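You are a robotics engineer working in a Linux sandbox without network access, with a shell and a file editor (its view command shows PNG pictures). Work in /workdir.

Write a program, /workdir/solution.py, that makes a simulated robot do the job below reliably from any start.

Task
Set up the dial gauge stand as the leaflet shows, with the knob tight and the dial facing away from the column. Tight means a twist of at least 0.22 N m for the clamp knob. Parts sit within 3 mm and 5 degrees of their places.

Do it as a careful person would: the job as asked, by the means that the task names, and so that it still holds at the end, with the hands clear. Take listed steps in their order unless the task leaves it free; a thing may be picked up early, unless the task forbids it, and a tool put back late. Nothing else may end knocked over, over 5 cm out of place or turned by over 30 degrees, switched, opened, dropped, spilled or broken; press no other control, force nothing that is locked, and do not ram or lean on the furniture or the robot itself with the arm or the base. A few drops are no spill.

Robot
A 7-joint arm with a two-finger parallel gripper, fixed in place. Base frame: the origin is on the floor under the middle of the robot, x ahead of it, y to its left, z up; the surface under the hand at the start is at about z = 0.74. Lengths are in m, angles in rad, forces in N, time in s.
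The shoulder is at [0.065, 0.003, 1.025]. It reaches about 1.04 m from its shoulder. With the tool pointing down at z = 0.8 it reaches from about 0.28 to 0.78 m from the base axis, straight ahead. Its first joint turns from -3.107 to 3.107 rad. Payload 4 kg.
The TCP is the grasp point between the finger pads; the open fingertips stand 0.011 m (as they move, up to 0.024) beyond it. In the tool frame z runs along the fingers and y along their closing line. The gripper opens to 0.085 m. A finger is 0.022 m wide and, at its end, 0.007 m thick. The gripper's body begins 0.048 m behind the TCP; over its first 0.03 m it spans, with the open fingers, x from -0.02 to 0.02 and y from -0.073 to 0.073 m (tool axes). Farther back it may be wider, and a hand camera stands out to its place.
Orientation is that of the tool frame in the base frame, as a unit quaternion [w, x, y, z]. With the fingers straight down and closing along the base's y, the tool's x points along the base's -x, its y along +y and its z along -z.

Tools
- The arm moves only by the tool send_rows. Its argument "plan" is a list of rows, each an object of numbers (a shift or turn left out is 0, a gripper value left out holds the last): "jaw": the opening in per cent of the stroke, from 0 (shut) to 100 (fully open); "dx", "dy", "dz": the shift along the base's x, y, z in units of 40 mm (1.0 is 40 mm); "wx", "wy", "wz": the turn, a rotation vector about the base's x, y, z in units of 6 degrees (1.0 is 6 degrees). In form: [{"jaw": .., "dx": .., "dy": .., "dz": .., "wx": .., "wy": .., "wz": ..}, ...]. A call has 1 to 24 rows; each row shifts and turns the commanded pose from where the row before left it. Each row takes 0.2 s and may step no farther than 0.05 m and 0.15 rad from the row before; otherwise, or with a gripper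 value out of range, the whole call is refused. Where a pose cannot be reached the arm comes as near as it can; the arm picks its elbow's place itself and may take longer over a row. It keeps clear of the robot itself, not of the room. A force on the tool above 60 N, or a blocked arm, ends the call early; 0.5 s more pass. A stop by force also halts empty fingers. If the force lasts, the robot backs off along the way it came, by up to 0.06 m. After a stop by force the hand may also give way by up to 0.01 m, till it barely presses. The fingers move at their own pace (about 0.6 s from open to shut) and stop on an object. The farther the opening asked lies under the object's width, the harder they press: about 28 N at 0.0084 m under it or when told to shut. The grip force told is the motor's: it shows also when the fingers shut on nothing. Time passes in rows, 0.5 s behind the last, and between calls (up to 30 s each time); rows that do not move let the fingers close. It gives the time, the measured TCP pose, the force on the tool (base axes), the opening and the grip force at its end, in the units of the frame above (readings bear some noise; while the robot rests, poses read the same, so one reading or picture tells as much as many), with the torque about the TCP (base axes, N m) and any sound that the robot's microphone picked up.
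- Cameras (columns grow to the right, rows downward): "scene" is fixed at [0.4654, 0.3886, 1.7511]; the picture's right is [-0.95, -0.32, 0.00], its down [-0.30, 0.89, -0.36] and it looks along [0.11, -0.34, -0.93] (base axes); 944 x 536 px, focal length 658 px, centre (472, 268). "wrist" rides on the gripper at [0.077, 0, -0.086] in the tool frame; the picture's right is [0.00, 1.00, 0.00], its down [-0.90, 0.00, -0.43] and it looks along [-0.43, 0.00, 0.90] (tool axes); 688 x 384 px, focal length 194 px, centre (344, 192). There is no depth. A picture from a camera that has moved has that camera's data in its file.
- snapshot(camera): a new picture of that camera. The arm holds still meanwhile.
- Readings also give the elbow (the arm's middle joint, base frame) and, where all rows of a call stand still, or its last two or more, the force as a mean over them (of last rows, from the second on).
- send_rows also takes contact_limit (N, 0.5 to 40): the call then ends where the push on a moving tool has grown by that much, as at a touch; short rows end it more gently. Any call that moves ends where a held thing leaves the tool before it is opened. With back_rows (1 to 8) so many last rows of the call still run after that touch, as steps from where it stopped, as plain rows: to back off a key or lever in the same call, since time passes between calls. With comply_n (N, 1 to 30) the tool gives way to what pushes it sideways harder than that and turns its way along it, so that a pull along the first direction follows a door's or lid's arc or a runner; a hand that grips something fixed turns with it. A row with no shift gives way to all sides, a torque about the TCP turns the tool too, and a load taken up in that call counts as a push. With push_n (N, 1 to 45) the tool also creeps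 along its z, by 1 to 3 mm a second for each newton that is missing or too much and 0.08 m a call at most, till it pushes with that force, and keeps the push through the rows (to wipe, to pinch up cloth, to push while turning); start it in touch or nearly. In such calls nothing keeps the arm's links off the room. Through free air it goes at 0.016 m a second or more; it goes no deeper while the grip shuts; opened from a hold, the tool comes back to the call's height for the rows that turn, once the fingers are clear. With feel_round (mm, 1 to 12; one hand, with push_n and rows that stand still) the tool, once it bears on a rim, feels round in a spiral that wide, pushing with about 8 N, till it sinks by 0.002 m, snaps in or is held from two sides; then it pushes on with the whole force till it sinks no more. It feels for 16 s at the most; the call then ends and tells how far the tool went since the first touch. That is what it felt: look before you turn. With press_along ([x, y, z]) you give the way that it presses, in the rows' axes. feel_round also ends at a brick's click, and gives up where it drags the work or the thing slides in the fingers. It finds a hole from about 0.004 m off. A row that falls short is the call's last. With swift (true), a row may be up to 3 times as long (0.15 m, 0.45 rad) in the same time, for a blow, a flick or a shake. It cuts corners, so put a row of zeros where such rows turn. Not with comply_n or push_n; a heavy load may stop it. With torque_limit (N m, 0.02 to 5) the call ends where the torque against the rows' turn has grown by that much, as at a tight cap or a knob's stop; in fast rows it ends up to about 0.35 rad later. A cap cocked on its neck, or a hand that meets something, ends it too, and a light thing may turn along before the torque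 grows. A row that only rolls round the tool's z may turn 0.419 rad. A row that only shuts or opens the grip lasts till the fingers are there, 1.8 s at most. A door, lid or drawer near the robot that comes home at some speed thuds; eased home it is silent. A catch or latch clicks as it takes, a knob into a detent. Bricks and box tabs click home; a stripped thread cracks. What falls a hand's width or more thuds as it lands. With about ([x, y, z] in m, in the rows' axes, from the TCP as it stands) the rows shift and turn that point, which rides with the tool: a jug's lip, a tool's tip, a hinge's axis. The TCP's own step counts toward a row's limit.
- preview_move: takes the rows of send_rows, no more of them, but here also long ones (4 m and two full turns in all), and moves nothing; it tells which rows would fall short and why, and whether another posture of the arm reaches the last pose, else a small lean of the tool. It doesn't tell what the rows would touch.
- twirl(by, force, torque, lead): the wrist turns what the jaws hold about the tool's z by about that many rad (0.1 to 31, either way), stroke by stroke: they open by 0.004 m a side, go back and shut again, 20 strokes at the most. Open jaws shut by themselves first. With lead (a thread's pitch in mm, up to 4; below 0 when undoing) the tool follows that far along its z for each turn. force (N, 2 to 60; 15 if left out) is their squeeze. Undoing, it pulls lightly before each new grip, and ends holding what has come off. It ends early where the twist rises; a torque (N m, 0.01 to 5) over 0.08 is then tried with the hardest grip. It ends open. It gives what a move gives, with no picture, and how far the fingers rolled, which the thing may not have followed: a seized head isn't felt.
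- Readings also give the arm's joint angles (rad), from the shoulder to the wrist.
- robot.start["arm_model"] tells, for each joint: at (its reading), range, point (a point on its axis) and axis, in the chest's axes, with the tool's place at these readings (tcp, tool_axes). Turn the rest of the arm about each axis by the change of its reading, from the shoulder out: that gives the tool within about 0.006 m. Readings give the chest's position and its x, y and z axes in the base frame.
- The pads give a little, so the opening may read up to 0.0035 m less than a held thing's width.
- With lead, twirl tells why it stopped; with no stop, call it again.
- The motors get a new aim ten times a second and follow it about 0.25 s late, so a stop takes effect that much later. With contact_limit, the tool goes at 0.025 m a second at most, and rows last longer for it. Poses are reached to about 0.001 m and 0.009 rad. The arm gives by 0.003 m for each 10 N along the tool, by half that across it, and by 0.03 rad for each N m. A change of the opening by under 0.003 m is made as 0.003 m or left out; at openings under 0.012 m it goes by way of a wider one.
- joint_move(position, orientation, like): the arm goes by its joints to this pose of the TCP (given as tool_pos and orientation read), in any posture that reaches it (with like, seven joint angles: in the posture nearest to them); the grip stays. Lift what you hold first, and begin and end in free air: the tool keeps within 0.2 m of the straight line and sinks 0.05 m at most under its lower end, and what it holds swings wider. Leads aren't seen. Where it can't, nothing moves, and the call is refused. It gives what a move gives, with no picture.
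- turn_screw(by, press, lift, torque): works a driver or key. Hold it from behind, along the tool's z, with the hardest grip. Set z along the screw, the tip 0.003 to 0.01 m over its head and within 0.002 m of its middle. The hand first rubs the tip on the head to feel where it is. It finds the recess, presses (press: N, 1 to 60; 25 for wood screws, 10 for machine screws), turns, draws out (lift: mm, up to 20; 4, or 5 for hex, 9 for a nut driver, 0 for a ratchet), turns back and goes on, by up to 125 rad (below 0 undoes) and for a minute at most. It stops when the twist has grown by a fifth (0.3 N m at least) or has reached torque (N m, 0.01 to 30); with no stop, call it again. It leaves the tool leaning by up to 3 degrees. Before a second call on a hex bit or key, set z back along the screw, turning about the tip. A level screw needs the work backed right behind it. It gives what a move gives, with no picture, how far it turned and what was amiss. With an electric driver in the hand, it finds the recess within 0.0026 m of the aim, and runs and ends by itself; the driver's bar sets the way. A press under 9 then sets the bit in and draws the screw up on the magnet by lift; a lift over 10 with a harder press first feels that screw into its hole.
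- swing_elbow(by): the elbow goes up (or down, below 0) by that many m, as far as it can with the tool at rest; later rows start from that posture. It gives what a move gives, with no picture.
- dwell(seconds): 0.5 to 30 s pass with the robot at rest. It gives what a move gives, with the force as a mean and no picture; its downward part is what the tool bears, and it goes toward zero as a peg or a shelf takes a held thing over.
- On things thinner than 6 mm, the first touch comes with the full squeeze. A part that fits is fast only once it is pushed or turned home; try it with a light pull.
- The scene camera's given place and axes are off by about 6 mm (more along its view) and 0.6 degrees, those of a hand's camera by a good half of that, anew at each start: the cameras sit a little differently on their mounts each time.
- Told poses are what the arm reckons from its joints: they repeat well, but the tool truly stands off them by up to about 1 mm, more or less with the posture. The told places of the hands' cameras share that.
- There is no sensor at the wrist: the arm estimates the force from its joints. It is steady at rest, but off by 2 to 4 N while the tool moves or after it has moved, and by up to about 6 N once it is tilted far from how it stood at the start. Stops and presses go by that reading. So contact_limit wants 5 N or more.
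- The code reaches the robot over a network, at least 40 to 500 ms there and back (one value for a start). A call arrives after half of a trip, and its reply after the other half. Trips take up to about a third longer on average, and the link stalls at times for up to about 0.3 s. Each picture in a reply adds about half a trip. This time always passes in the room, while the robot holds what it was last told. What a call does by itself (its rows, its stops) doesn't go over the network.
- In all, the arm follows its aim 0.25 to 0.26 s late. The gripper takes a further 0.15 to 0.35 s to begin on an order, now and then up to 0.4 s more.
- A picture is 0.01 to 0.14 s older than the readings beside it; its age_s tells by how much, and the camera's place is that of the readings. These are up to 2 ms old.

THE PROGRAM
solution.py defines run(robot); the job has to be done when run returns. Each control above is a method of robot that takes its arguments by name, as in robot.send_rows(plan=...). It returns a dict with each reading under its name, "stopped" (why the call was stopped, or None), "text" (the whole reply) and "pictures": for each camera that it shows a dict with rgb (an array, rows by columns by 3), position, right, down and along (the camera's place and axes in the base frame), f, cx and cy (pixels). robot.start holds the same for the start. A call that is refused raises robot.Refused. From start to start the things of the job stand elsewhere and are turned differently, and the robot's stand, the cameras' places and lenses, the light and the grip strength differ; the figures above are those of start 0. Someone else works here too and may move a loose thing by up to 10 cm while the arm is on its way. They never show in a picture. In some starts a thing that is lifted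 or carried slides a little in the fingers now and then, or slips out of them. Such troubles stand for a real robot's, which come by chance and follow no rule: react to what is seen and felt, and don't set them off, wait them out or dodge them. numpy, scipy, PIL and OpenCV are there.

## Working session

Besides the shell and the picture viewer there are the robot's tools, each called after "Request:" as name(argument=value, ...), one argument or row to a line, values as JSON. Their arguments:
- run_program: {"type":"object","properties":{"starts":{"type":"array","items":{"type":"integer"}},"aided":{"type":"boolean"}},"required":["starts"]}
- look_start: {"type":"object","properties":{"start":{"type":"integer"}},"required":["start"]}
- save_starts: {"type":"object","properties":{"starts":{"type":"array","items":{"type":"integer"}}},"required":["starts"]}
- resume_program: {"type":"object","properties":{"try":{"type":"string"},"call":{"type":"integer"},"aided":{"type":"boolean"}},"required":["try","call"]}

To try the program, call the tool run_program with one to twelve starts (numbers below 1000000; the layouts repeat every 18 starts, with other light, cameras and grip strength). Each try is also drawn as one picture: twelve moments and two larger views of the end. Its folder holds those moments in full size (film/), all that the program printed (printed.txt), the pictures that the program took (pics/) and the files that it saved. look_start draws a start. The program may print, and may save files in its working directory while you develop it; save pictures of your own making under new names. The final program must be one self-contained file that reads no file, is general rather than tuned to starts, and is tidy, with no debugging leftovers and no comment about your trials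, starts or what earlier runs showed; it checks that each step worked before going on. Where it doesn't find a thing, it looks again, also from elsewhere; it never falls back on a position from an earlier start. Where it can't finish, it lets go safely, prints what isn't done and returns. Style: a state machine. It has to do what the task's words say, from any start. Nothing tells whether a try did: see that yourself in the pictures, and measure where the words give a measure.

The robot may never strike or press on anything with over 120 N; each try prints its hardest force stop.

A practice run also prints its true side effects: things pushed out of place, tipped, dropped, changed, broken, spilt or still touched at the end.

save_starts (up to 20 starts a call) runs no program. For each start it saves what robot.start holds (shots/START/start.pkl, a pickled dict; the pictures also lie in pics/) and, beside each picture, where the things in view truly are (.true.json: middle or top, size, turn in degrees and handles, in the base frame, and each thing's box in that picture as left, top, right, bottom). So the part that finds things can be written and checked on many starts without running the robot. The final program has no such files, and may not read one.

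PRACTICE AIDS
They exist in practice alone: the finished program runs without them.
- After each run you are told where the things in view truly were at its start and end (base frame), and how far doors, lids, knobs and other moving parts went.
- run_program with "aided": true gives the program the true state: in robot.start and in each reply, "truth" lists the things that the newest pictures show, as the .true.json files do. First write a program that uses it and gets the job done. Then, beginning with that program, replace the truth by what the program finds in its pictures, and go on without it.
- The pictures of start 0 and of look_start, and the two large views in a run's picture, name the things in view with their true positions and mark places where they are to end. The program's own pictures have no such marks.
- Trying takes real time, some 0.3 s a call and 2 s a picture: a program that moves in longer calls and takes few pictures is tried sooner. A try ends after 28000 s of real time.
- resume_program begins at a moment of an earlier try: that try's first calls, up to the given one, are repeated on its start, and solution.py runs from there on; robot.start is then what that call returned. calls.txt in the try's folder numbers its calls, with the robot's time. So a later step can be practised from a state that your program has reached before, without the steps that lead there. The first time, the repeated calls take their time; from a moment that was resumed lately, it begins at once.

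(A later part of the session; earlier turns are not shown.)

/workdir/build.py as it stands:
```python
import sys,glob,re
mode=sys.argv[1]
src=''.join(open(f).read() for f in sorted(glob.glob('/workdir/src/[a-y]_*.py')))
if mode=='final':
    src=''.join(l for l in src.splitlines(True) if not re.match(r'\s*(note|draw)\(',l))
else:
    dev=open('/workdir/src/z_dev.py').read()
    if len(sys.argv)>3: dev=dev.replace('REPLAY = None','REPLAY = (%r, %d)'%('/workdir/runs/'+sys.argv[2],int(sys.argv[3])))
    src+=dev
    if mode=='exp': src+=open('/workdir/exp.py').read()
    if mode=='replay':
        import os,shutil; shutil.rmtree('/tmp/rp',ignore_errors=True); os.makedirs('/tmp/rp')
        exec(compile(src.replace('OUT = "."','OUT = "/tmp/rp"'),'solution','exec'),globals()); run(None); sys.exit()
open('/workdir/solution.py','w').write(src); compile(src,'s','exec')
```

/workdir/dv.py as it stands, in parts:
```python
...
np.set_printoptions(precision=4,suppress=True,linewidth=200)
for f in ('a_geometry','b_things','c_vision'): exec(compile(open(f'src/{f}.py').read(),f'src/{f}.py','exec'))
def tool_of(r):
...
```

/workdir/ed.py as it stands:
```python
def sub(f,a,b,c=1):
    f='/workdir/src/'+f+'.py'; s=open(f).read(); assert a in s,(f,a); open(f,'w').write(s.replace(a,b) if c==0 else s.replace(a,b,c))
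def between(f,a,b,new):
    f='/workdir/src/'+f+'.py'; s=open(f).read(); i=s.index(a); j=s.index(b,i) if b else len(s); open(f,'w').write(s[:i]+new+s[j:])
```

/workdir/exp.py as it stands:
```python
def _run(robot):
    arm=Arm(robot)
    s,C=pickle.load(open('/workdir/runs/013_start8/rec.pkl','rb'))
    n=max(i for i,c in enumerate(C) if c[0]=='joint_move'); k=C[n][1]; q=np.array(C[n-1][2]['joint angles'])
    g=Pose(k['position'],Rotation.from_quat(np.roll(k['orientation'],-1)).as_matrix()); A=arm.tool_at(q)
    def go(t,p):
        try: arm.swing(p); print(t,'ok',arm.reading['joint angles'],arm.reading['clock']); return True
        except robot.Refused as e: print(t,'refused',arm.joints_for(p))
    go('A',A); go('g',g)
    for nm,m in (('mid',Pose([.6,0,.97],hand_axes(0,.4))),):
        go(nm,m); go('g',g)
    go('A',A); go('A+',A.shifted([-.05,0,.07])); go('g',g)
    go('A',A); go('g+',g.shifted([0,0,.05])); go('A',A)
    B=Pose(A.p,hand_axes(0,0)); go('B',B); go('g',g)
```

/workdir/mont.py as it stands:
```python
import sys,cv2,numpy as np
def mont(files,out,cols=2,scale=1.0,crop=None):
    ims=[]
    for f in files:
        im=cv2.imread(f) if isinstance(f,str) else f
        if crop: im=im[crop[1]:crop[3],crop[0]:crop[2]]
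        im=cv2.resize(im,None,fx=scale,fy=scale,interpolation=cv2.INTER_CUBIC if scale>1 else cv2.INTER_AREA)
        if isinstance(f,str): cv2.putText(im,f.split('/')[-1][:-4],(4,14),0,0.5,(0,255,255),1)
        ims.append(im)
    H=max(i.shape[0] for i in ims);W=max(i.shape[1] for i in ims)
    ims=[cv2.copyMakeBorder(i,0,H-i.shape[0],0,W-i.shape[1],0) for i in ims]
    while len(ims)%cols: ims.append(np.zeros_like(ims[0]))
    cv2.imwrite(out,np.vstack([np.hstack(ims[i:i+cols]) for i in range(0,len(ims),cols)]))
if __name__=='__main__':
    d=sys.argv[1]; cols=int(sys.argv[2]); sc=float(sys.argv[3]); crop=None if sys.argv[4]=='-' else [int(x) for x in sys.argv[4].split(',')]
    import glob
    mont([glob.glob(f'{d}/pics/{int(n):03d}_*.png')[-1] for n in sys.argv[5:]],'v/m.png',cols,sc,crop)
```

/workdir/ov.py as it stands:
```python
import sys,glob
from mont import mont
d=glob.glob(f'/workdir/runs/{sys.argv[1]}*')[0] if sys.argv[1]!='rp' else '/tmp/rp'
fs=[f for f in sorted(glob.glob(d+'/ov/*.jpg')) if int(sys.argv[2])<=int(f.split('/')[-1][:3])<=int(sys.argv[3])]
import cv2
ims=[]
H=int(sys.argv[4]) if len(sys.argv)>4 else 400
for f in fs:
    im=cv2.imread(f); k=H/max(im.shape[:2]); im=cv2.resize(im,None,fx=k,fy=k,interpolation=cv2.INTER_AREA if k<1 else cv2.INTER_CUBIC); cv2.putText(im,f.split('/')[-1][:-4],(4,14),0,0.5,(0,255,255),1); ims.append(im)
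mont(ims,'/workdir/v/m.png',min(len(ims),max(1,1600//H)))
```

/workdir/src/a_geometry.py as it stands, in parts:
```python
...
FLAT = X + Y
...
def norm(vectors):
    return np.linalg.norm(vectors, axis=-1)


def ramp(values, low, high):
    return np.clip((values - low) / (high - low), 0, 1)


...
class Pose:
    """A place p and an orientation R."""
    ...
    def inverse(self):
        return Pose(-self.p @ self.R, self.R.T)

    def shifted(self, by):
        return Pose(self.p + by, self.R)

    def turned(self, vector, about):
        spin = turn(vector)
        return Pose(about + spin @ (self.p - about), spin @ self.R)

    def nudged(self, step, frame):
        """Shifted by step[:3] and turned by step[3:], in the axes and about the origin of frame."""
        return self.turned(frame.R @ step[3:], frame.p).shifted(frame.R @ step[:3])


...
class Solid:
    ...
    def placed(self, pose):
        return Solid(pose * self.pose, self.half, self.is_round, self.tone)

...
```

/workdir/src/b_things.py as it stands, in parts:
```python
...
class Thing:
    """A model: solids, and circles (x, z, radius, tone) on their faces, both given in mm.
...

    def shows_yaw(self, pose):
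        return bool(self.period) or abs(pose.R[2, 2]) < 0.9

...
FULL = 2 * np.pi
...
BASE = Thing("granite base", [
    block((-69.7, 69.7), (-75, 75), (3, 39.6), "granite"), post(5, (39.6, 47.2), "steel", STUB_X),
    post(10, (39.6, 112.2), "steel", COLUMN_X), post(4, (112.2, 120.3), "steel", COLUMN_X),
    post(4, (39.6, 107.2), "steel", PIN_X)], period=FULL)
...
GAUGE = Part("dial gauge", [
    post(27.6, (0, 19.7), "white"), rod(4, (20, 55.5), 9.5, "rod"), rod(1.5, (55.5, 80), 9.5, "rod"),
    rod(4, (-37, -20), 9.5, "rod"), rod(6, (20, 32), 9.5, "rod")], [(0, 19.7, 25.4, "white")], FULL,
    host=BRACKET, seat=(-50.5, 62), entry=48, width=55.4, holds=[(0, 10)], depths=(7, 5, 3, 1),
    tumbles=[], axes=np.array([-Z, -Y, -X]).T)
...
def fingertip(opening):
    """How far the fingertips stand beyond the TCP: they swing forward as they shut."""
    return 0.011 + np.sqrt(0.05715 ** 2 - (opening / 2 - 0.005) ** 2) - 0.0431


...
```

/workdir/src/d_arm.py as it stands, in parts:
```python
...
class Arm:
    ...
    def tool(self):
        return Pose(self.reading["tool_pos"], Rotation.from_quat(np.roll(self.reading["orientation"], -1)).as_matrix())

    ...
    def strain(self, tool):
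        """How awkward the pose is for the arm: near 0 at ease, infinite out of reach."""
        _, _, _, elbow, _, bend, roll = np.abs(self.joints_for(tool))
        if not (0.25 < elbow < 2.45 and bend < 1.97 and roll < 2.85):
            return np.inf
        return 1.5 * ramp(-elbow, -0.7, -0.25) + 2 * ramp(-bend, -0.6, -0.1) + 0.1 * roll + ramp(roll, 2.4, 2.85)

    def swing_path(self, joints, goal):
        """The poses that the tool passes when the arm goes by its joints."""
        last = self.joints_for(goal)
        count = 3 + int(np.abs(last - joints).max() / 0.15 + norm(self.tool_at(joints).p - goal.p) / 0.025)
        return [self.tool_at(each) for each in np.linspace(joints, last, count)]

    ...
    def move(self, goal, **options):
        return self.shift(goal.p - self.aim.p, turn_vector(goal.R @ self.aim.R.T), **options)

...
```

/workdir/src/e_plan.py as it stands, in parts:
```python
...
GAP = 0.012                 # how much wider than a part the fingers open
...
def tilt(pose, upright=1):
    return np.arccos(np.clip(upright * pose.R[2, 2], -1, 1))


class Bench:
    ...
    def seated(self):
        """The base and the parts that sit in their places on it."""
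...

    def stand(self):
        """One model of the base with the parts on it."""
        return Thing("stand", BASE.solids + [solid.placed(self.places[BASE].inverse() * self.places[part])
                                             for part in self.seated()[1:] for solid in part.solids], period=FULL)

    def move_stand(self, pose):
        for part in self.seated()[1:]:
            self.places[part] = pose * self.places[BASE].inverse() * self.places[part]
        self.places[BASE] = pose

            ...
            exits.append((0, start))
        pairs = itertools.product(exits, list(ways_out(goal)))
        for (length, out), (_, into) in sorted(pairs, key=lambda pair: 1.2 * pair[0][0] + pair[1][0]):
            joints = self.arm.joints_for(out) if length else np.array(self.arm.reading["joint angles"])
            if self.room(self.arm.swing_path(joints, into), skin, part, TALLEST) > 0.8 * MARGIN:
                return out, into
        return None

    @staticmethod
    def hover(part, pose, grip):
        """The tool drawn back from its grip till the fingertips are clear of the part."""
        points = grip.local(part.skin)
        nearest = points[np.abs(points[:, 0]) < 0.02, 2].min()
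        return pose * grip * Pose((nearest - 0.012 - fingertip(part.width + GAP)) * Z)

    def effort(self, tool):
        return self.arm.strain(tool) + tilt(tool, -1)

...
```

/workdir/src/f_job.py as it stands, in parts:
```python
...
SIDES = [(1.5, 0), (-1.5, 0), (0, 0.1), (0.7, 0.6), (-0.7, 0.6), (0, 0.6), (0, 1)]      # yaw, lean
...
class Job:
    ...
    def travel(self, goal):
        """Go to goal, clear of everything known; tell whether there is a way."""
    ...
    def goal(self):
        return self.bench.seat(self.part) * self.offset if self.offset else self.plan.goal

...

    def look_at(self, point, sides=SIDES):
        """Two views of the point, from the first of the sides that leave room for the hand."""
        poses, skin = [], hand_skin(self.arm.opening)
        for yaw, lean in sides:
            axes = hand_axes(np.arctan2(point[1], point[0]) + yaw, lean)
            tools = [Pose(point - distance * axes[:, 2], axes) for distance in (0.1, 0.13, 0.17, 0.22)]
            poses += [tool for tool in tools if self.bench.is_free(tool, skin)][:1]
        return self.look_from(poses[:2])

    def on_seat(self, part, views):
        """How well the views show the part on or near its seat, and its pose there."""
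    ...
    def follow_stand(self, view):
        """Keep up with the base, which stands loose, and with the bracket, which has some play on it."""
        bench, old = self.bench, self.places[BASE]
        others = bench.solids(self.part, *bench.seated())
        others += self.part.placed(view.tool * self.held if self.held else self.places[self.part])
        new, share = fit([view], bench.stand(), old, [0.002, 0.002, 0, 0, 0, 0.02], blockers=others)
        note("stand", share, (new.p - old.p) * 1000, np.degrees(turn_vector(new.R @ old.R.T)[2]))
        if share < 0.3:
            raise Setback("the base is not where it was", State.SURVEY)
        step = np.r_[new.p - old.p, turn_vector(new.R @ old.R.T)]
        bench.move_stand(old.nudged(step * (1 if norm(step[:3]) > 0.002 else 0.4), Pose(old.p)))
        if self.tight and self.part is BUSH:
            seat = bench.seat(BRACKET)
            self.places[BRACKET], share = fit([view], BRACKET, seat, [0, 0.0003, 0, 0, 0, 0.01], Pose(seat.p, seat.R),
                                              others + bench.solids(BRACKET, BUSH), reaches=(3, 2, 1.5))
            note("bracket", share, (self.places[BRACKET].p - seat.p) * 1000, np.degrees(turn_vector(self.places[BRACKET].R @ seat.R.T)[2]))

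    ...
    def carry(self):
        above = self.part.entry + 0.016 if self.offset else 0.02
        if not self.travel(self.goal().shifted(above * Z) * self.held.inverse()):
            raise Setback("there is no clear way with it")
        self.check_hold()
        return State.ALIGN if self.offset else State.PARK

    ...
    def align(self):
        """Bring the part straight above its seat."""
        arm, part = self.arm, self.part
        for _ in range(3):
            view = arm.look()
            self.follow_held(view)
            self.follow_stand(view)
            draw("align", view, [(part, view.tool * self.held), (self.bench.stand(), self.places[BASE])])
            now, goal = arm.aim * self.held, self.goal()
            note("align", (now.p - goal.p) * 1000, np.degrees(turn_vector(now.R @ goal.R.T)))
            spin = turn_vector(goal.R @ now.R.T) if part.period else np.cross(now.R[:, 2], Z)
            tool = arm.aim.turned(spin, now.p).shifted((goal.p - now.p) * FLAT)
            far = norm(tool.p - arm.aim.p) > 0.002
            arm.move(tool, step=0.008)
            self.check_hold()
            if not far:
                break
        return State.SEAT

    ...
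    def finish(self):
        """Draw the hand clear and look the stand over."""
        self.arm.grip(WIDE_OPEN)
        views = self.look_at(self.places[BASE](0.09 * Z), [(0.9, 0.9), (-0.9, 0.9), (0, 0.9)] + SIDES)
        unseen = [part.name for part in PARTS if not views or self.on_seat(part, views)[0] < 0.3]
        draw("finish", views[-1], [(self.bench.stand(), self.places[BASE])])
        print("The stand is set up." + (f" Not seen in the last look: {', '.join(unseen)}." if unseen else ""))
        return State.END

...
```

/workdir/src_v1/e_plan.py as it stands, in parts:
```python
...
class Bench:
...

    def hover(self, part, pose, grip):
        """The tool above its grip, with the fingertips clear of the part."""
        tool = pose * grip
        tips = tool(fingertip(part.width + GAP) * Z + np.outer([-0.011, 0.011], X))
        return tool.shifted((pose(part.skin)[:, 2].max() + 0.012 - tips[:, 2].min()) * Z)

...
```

```bash
cd /workdir && python - <<'E'
exec(open('/workdir/ed.py').read())
sub('d_arm','0.25 < elbow','0.15 < elbow')
sub('d_arm','1.5 * ramp(-elbow, -0.7, -0.25)','2 * ramp(-elbow, -0.7, -0.15)')
sub('d_arm','''    def swing_path(''','''    def eased(self, tool):
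        """The pose itself or, where it is just out of reach, leant outward a little."""
        axis = np.cross(tool.p, Z) / norm(tool.p[:2])
        leant = (tool.turned(angle * axis, tool.p) for angle in (0, 0.02, 0.04))
        return next((each for each in leant if self.strain(each) < np.inf), tool)

    def swing_path(''')
sub('e_plan','''    @staticmethod
    def hover(part, pose, grip):''','''    def hover(self, part, pose, grip):''')
sub('e_plan','return pose * grip * Pose((nearest - 0.012 - fingertip(part.width + GAP)) * Z)','return self.arm.eased(pose * grip * Pose((nearest - 0.012 - fingertip(part.width + GAP)) * Z))')
sub('f_job','self.travel(self.goal().shifted(above * Z) * self.held.inverse())','self.travel(self.arm.eased(self.goal().shifted(above * Z) * self.held.inverse()))')
sub('f_job','''            tool = arm.aim.turned(spin, now.p).shifted((goal.p - now.p) * FLAT)
            far = norm(tool.p - arm.aim.p) > 0.002
            arm.move(tool, step=0.008)
''','''            tool = arm.aim.turned(spin, now.p).shifted(goal.p + (part.entry + 0.007) * Z - now.p)
            far = norm((tool.p - arm.aim.p)[:2]) > 0.002
            arm.move(tool, step=0.003, contact_limit=8)
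''')
E
python t_plan.py 16 3; python build.py dev
```

```text
16 vil 1.5 l23 j-0.1 z7|der 0.0 l0 j-0.1 z4|eve 0.3 l8 j0.1 z24|ket 0.5 l8 j-1.1 z6 y0|nob 1.6 l0 j-0.2 z6|ush 0.0 l0 j-0.1 z22|uge 1.7 l0 j1.0 z3 y180 2s
3 vil 0.0 l0 j-0.0 z2|der 0.0 l0 j0.0 z4|eve 0.0 l0 j0.1 z24|ket 2.1 l0 j-2.8 z3 y0|nobPARK 0.7 l8 j-0.6 z7|ush 0.0 l0 j-0.1 z22|uge 1.6 l0 j0.0 z3 y180 1s
```

Request:
run_program(
  starts=[16],
  aided=true,
)

```text
start 16: the program ran to its end; ended at 564 s after 175 calls; force stops 0; side effects: none; picture: runs/015_start16/film.png
truly, at the start (base frame, m): grooved anvil middle [0.783, 0.366, 0.747], turned -126.0 degrees; setting cylinder middle [0.582, 0.291, 0.75], turned -19.0 degrees; height sleeve middle [0.681, 0.241, 0.766], turned 86.0 degrees; gauge bracket middle [0.564, 0.15, 0.751], turned -124.0 degrees; flanged bush middle [0.74, -0.058, 0.796], turned -116.0 degrees; dial gauge middle [0.655, -0.263, 0.75], turned -54.0 degrees; clamp knob middle [0.616, 0.04, 0.751], turned 114.0 degrees; gauge rest middle [0.726, -0.085, 0.767], turned -116.0 degrees
truly, at the end (base frame, m): grooved anvil middle [0.703, 0.09, 0.787], turned 176.0 degrees; setting cylinder middle [0.704, 0.09, 0.804], turned -49.0 degrees; height sleeve middle [0.763, 0.091, 0.806], turned 72.0 degrees; gauge bracket middle [0.744, 0.091, 0.843], turned -90.0 degrees; flanged bush middle [0.703, 0.091, 0.848], turned -116.0 degrees; dial gauge middle [0.703, 0.09, 0.873], turned -90.0 degrees; clamp knob middle [0.763, 0.091, 0.865], turned -5.0 degrees; granite stand base middle [0.735, 0.091, 0.8], turned -90.0 degrees; gauge rest middle [0.726, -0.085, 0.767], turned -116.0 degrees; gauge stand leaflet middle [0.974, 0.182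, 0.873], turned -93.0 degrees
The stand is set up. Not seen in the last look: clamp knob, dial gauge.
```

View /workdir/runs/015_start16/film.png

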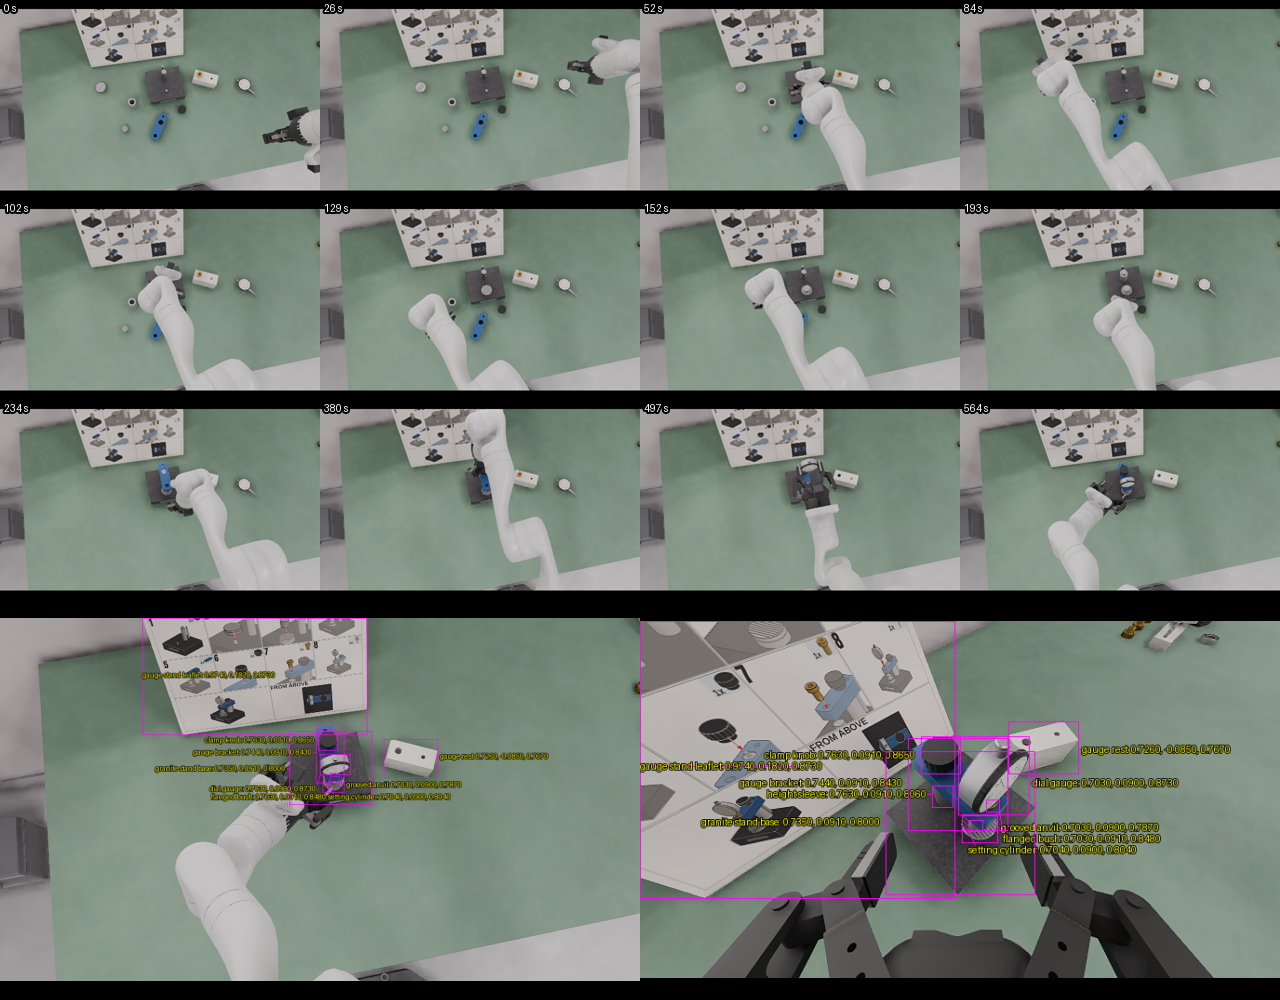

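```bash
cd /workdir && cat > lg.sh <<'E'
#!/bin/bash
# lg.sh RUN [from to]: the notes of a run, without moves
d=$(ls -d /workdir/runs/$1* | head -1)
if [ -n "$2" ]; then awk -v a=$2 -v b=$3 '$1>=a && $1<=b' $d/log.txt | sed "s/; the commanded.*//; s/the force on the tool changed by as much as was asked/CONTACT/; s/'contact_limit'/cl/" | cut -c1-${4:-170}
else grep -v "^[0-9]*   \. \|STATE" $d/log.txt | sed 's/P\[\([^|]*\)|[^]]*\][^]]*\]\]/P[\1]/g' | cut -c1-150; fi
E
chmod +x lg.sh; ./lg.sh 015
```

```text
9 base 0.7515 P[0.7348 0.0917 0.7400]
25 calibrated 0.719 P[0.7360 0.0904 0.7391] [ 0.84 -3.14 -0.08 -6.23  1.49  4.01] [0.6713 0.1352 0.4851 0.153]
25 find flanged bush 0.6124 P[0.7410 -0.0587 0.7811] [0 0.6124]
25 find gauge rest 0.9293 P[0.7273 -0.0856 0.7391] [0.9293]
25 find gauge bracket 0.8376 P[0.5800 0.1392 0.7391] [0.8376]
25 find dial gauge 0.6154 P[0.6732 -0.2503 0.7391] [0.6154]
25 find clamp knob 0.7654 P[0.6168 0.0402 0.7391] [0.7654]
25 find height sleeve 0.8856 P[0.6821 0.2409 0.7391] [0.8856]
25 find grooved anvil 0.9749 P[0.7843 0.3663 0.7391] [0.9749]
25 find setting cylinder 0.9733 P[0.5832 0.2916 0.7391] [0.9733]
25 plan fit 1.458 P[0.7769 0.3620 0.7669] P[0.6964 0.0946 0.8069]
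29 hover 0.8 1.117 [0.31 1.07 0.  ] 0
33 grasped 0.6866 0.0439 [-1.27 -0.72  0.36] [ 0.09 -0.02 -0.13]
38 held 0.9273 0.9196 [-0.25 -0.02  0.25] [0. 0. 0.]
38 stand 0.693 [-0.08  0.04  0.  ] 0.0564
38 align [ 0.03 -0.   24.  ] [ 0.   -0.   -0.02]
40 seating 0.1924 [-0.2  0.6  1.3] [-0.25 0.11 0.16]
40 seated 0.1924 [-0.2  0.6  1.3]
43 stand 0.7563 [-0.08  0.05  0.  ] 0.1218
43 on seat grooved anvil 0.5488 [0.   0.   0.81] [0. 0. 0.]
43 plan fit 0.01533 P[0.5832 0.2916 0.7672] P[0.7039 0.0904 0.8212]
48 hover 0.7302 0.4216 [-0.12 -0.4   0.  ] 0
52 grasped 0.6064 0.0247 [-0.48 -0.55  0.13] [-0.14  0.08  0.2 ]
57 held 0.9398 0.9412 [-0.51  0.02 -0.23] [0. 0. 0.]
57 stand 0.5831 [ 0.63 -0.08  0.  ] -0.2594
57 align [-0.25 -0.03 16.  ] [-0.   0.   0.1]
59 seating -0.3021 [-1.8  0.4  5.3] [-0.12 -0.1 0.16]
59 seated -0.3021 [-1.8  0.4  5.3]
62 stand 0.5759 [ 0.42 -0.18  0.  ] -0.3351
62 on seat setting cylinder 0.7512 [ 0.73 -0.27  0.  ] [0. 0. 0.]
62 plan fit 0.2889 P[0.6805 0.2404 0.7870] P[0.7627 0.0903 0.8270]
67 hover 0.6631 0.3698 [0.17 0.33 0.  ] 0
71 grasped 0.7176 0.032 [-0.57 -0.3   1.13] [ 0.19 -0.07 -0.08]
76 held 0.96 0.9726 [0.58 0.16 0.71] [0. 0. 0.]
76 stand 0.7083 [-0.27  0.26  0.  ] 0.1191
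76 align [ 0.11 -0.13 89.  ] [-0.   -0.   -0.05]
80 seating -0.002947 [ 0.  -1.4  0.8] [-0.02 0.03 0.28]
80 seated -0.002947 [ 0.  -1.4  0.8]
83 stand 0.668 [-0.09 -0.23  0.  ] 0.2408
83 on seat height sleeve 0.8939 [ 0.    0.   -1.26] [0. 0. 0.]
83 plan fit 0.4835 P[0.5714 0.1450 0.7685] P[0.7537 0.0904 0.8605]
88 hover 0.8844 0.2085 [0.05 0.06 0.  ] 0.182
92 grasped 0.8647 0.0359 [-0.02 -0.22  0.79] [-0.1   0.08 -0.08]
97 held 0.8091 0.7967 [ 1.24 -0.22  1.28] [ 0.   -0.06 -0.  ]
97 stand 0.7236 [-1.06 -0.4   0.  ] 0.05958
97 align [ 0.42  0.15 37.  ] [ 0.   -0.   -0.02]
100 seating -0.06823 [-1.9  0.   5.3] [-0.38 0.03 0.28]
100 seated -0.06823 [-1.9  0.   5.3]
103 stand 0.6566 [ 0.34 -0.03  0.  ] -0.1663
103 on seat gauge bracket 0.7225 [0.  0.  0.2] [ 0.   -1.42 -0.04]
103 plan fit 1.612 P[0.6168 0.0402 0.7692] P[0.7639 0.0902 0.8832]
108 hover 0.8652 0.2081 [ 0.11 -0.18  0.  ] 0
112 grasped 0.6512 0.0359 [-0.51 -0.18  0.73] [-0.11  0.11 -0.11]
117 held 0.7885 0.8044 [-0.56  0.2  -0.23] [0. 0. 0.]
117 stand 0.6087 [0.61 0.46 0.  ] -0.0296
117 align [ 0.37 -0.11 23.  ] [ 0.13 -1.14  0.01]
119 seating -0.8988 [-0.6  1.4  4.5] [0.11 0.06 0.12]
119 seated -0.8988 [-0.6  1.4  4.5]
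120 twirl 15.18 None
121 twirl 12.57 None
122 twirl 5.62 the twist at the wrist rose to the torque asked for
123 twirl 0.017 the twist at the wrist rose to the torque asked for
126 stand 0.6829 [-0.86  0.43  0.  ] 0.3498
126 on seat clamp knob 0.7159 [0.   0.   0.45] [0. 0. 0.]
126 plan fit 0.05208 P[0.7410 -0.0587 0.8279] P[0.7038 0.0905 0.8799]
131 hover 0.6667 0.6721 [-0.09  0.67  0.  ] 0
135 grasped 0.6721 0.0221 [-0.87 -0.79  0.34] [0.23 0.11 0.11]
140 held 0.7887 0.7887 [-0.29 -0.07 -0.14] [0. 0. 0.]
140 stand 0.7651 [-0.13  0.13  0.  ] 0.2913
140 bracket 0.6833 [ 0.   -0.01  0.  ] -0.4117
140 align [ 0.05 -0.41 36.  ] [-0.  -0.   0.3]
143 seating 0.2 [-0.7 -1.1  5.4] [-0.05 0.27 0.23]
143 seated 0.2 [-0.7 -1.1  5.4]
146 stand 0.715 [ 0.03 -0.07  0.  ] 0.04282
146 bracket 0.6469 [ 0.   -0.06  0.  ] -0.2737
146 on seat flanged bush 0.7551 [ 0.   0.  -0.8] [0. 0. 0.]
146 plan fit 1.677 P[0.6732 -0.2503 0.7625] P[0.6899 0.0907 0.8931]
151 hover 0.5941 1.027 [-0.81 -0.04  0.  ] -0.2305
155 grasped 0.6063 0.0559 [-0.53 -0.5   0.03] [ 0.04 -0.11 -0.39]
160 held 0.7383 0.7272 [ 0.19 -0.21  0.78] [ 0.   -0.08  0.  ]
160 stand 0.918 [0.   0.24 0.  ] 0.07234
160 align [-0.   -0.08 64.  ] [ 0.   -0.   -0.03]
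163 seating 0.8522 [ 1.9 -1.5  2.1] [-0.1 0.09 0.52]
163 seated 0.8522 [ 1.9 -1.5  2.1]
166 stand 0.6188 [2.33 1.25 0.  ] 1.523
166 on seat dial gauge 0.5442 [0.   0.   1.52] [0. 0. 0.]
175 on seat grooved anvil 0.4911 [ 0.    0.   -2.99] [0. 0. 0.]
175 on seat setting cylinder 0.3295 [-7.3  9.2  0. ] [0. 0. 0.]
175 on seat height sleeve 0.5 [0. 0. 0.] [0. 0. 0.]
175 on seat gauge bracket 0.4607 [ 0.    0.   -3.68] [-0.    4.02 -0.11]
175 on seat clamp knob 0.2623 [ 0.    0.   -0.98] [0. 0. 0.]
175 on seat flanged bush 0.5238 [0.   0.   0.61] [0. 0. 0.]
175 on seat dial gauge 0.2626 [0.   0.   0.06] [0. 0. 0.]
175 cpu 54.2
```

```bash
cd /workdir && python ov.py 015 140 200 520; ./lg.sh 015 155 175
```

```text
155 grasped 0.6063 0.0559 [-0.53 -0.5   0.03] [ 0.04 -0.11 -0.39]
156   . send_rows 4x[ 0.  0. 25.]  [0.6725 -0.2502 0.7871] F [0.4 -0.5 -1.2] w 0.0559 34.7 t 485.5 
156 STATE CARRY dial gauge
157   . send_rows 4x[  0.   0. 100.]  [0.6724 -0.2499 0.8864] F [1.6 0.4 -2.8] w 0.0559 34.7 t 488.6 
158   . joint_move   [0.6897 0.0899 1.058] F [2 0.2 -0.1] w 0.0559 35 t 497.3 
159   . send_rows 5x[   0.    0. -100.] {cl: 10} [0.6896 0.0905 0.9576] F [1.1 -0.4 0.5] w 0.0559 34.4 t 502 
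159 STATE ALIGN dial gauge
160 held 0.7383 0.7272 [ 0.19 -0.21  0.78] [ 0.   -0.08  0.  ]
160 stand 0.918 [0.   0.24 0.  ] 0.07234
160 align [-0.   -0.08 64.  ] [ 0.   -0.   -0.03]
161   . send_rows 4x[ 0.   0.1 -9. ] {cl: 8} [0.69 0.0902 0.9487] F [1.6 -0.4 -1.2] w 0.0559 34.6 t 504.7 
161 STATE SEAT dial gauge
162   . send_rows 24x[  0.    0.  -28.3] {cl: 7} [0.6899 0.0906 0.9202] F [0.9 0 -0.3] w 0.0559 34.5 t 510.2 
163   . send_rows 24x[  0.    0.  -28.3] {cl: 7} [0.6902 0.0903 0.8945] F [1.9 -1.5 2.1] w 0.0559 34 t 516 stopped in row 24: CONTACT
163 seating 0.8522 [ 1.9 -1.5  2.1] [-0.1 0.09 0.52]
163 seated 0.8522 [ 1.9 -1.5  2.1]
163 STATE RELEASE dial gauge
164   . send_rows 1x[0 0 0]  [0.6902 0.0903 0.8944] F [1.7 -1.6 1.8] w 0.0681 0.1 t 517.3 
165   . send_rows 4x[-25.3  -0.1  -0.1]  [0.664 0.0908 0.8943] F [1.3 -1.2 1.4] w 0.0681 0 t 518.9 
165 STATE CHECK dial gauge
166 stand 0.6188 [2.33 1.25 0.  ] 1.523
166 on seat dial gauge 0.5442 [0.   0.   1.52] [0. 0. 0.]
166 STATE CHOOSE dial gauge
166 STATE FINISH None
167   . send_rows 1x[0 0 0]  [0.6643 0.0906 0.8941] F [1.3 -1.5 1.4] w 0.0848 0.1 t 520.7 
168   . send_rows 8x[  0.   0. 200.]  [0.6643 0.0904 1.095] F [1.1 -2.8 -0.8] w 0.0848 0.1 t 529.5 
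169   . joint_move   [0.6974 0.0254 0.9111] F [0.4 -2.1 0] w 0.0848 0 t 536.9 
170   . send_rows 1x[  0.   0. -20.] {cl: 10} [0.6976 0.0251 0.8912] F [1.8 -0.5 -0.3] w 0.0848 0.2 t 538.5 
172   . send_rows 2x[-40.   -1.4  20. ]  [0.6574 0.0235 0.9109] F [2 -1.3 -0.9] w 0.0848 0.1 t 546.3 
173   . joint_move   [0.6823 0.147 0.9913] F [0.9 1.2 0.3] w 0.0848 0.2 t 559 
174   . send_rows 4x[   0.    0. -100.] {cl: 10} [0.6823 0.1467 0.8913] F [1.9 0.1 0.1] w 0.0848 0.1 t 563.7 
175 on seat grooved anvil 0.4911 [ 0.    0.   -2.99] [0. 0. 0.]
175 on seat setting cylinder 0.3295 [-7.3  9.2  0. ] [0. 0. 0.]
175 on seat height sleeve 0.5 [0. 0. 0.] [0. 0. 0.]
175 on seat gauge bracket 0.4607 [ 0.    0.   -3.68] [-0.    4.02 -0.11]
175 on seat clamp knob 0.2623 [ 0.    0.   -0.98] [0. 0. 0.]
175 on seat flanged bush 0.5238 [0.   0.   0.61] [0. 0. 0.]
175 on seat dial gauge 0.2626 [0.   0.   0.06] [0. 0. 0.]
175 cpu 54.2
```

View /workdir/v/m.png

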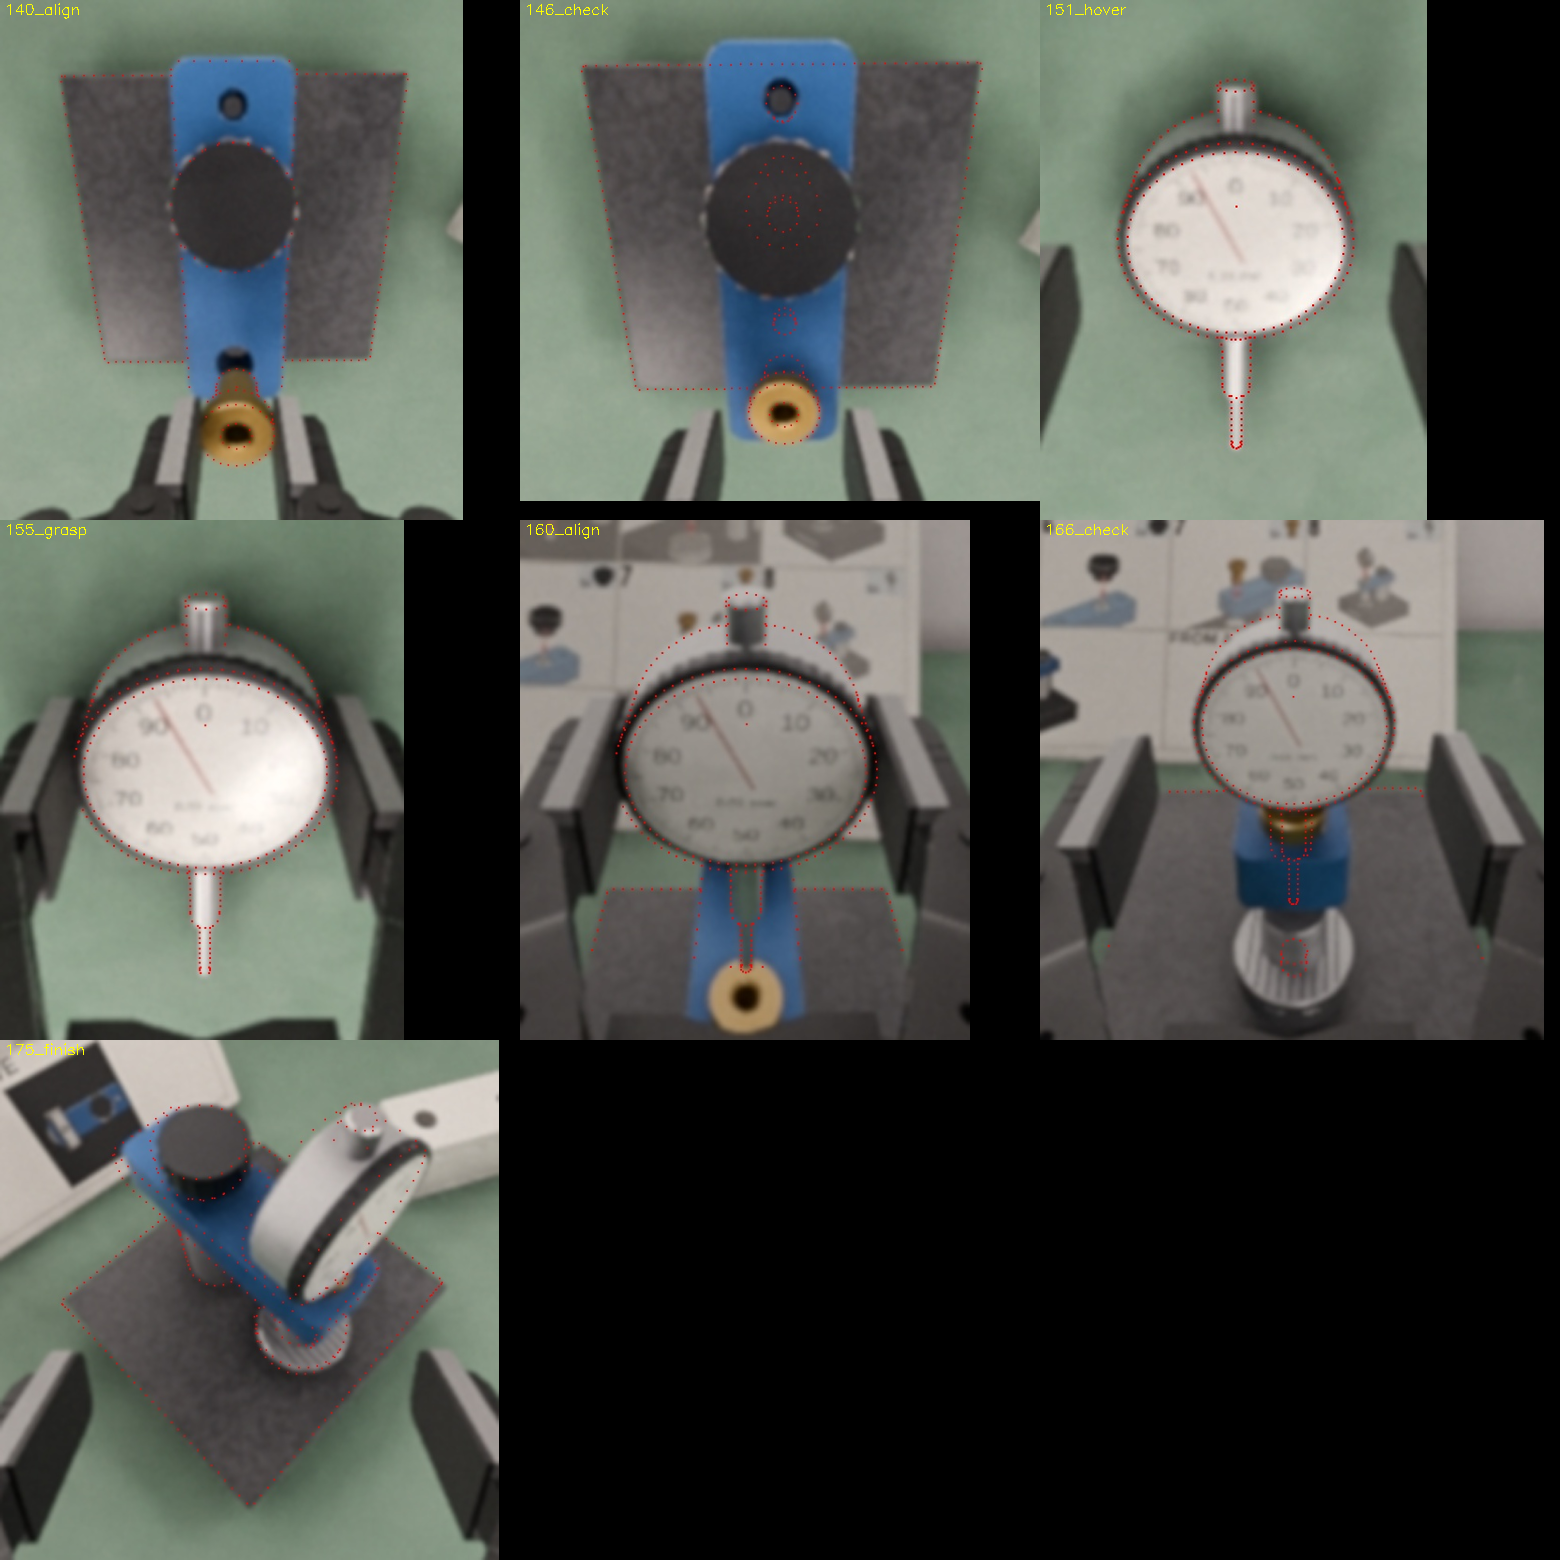

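```bash
cd /workdir && python - <<'E'
exec(open('/workdir/ed.py').read())
between('e_plan','    def stand(self):','    def move_stand','''    def stand(self):
        """One model of the base with the parts on it."""
        stand = Thing("stand", list(BASE.solids), period=FULL)
        for part in self.seated()[1:]:
            stand.add(part, self.places[BASE].inverse() * self.places[part])
        return stand

''')
sub('b_things','''    def shows_yaw(''','''    def add(self, other, pose):
        self.solids += other.placed(pose)
        self.skin = np.vstack([self.skin, pose(other.skin)])
        if pose.R[2, 2] > 0.9:
            self.circles += [(pose(centre), radius, tone) for centre, radius, tone in other.circles]

    def shows_yaw(''')
sub('f_job','''        bench.move_stand(old.nudged(step * (1 if norm(step[:3]) > 0.002 else 0.4), Pose(old.p)))
''','''        pushed = norm(step[:3]) > 0.002 and share > 0.5 and tilt(view.tool, -1) < 0.9
        bench.move_stand(old.nudged(step * (1 if pushed else 0.4), Pose(old.p)))
''')
sub('f_job','''        self.follow_stand(view)
        share, pose = self.on_seat(part, [view])''','''        if part is not GAUGE:
            self.follow_stand(view)
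        share, pose = self.on_seat(part, [view])''')
sub('f_job','def look_at(self, point, sides=SIDES):','def look_at(self, point, sides=SIDES, nearest=0.1):')
sub('f_job','for distance in (0.1, 0.13, 0.17, 0.22)]','for distance in nearest + np.array([0, 0.03, 0.07, 0.12])]')
sub('f_job','[(0.9, 0.9), (-0.9, 0.9), (0, 0.9)] + SIDES)','[(0.5, 0.9), (-0.5, 0.9)] + SIDES, 0.15)')
E
python build.py dev
```

```text
(no output)
```

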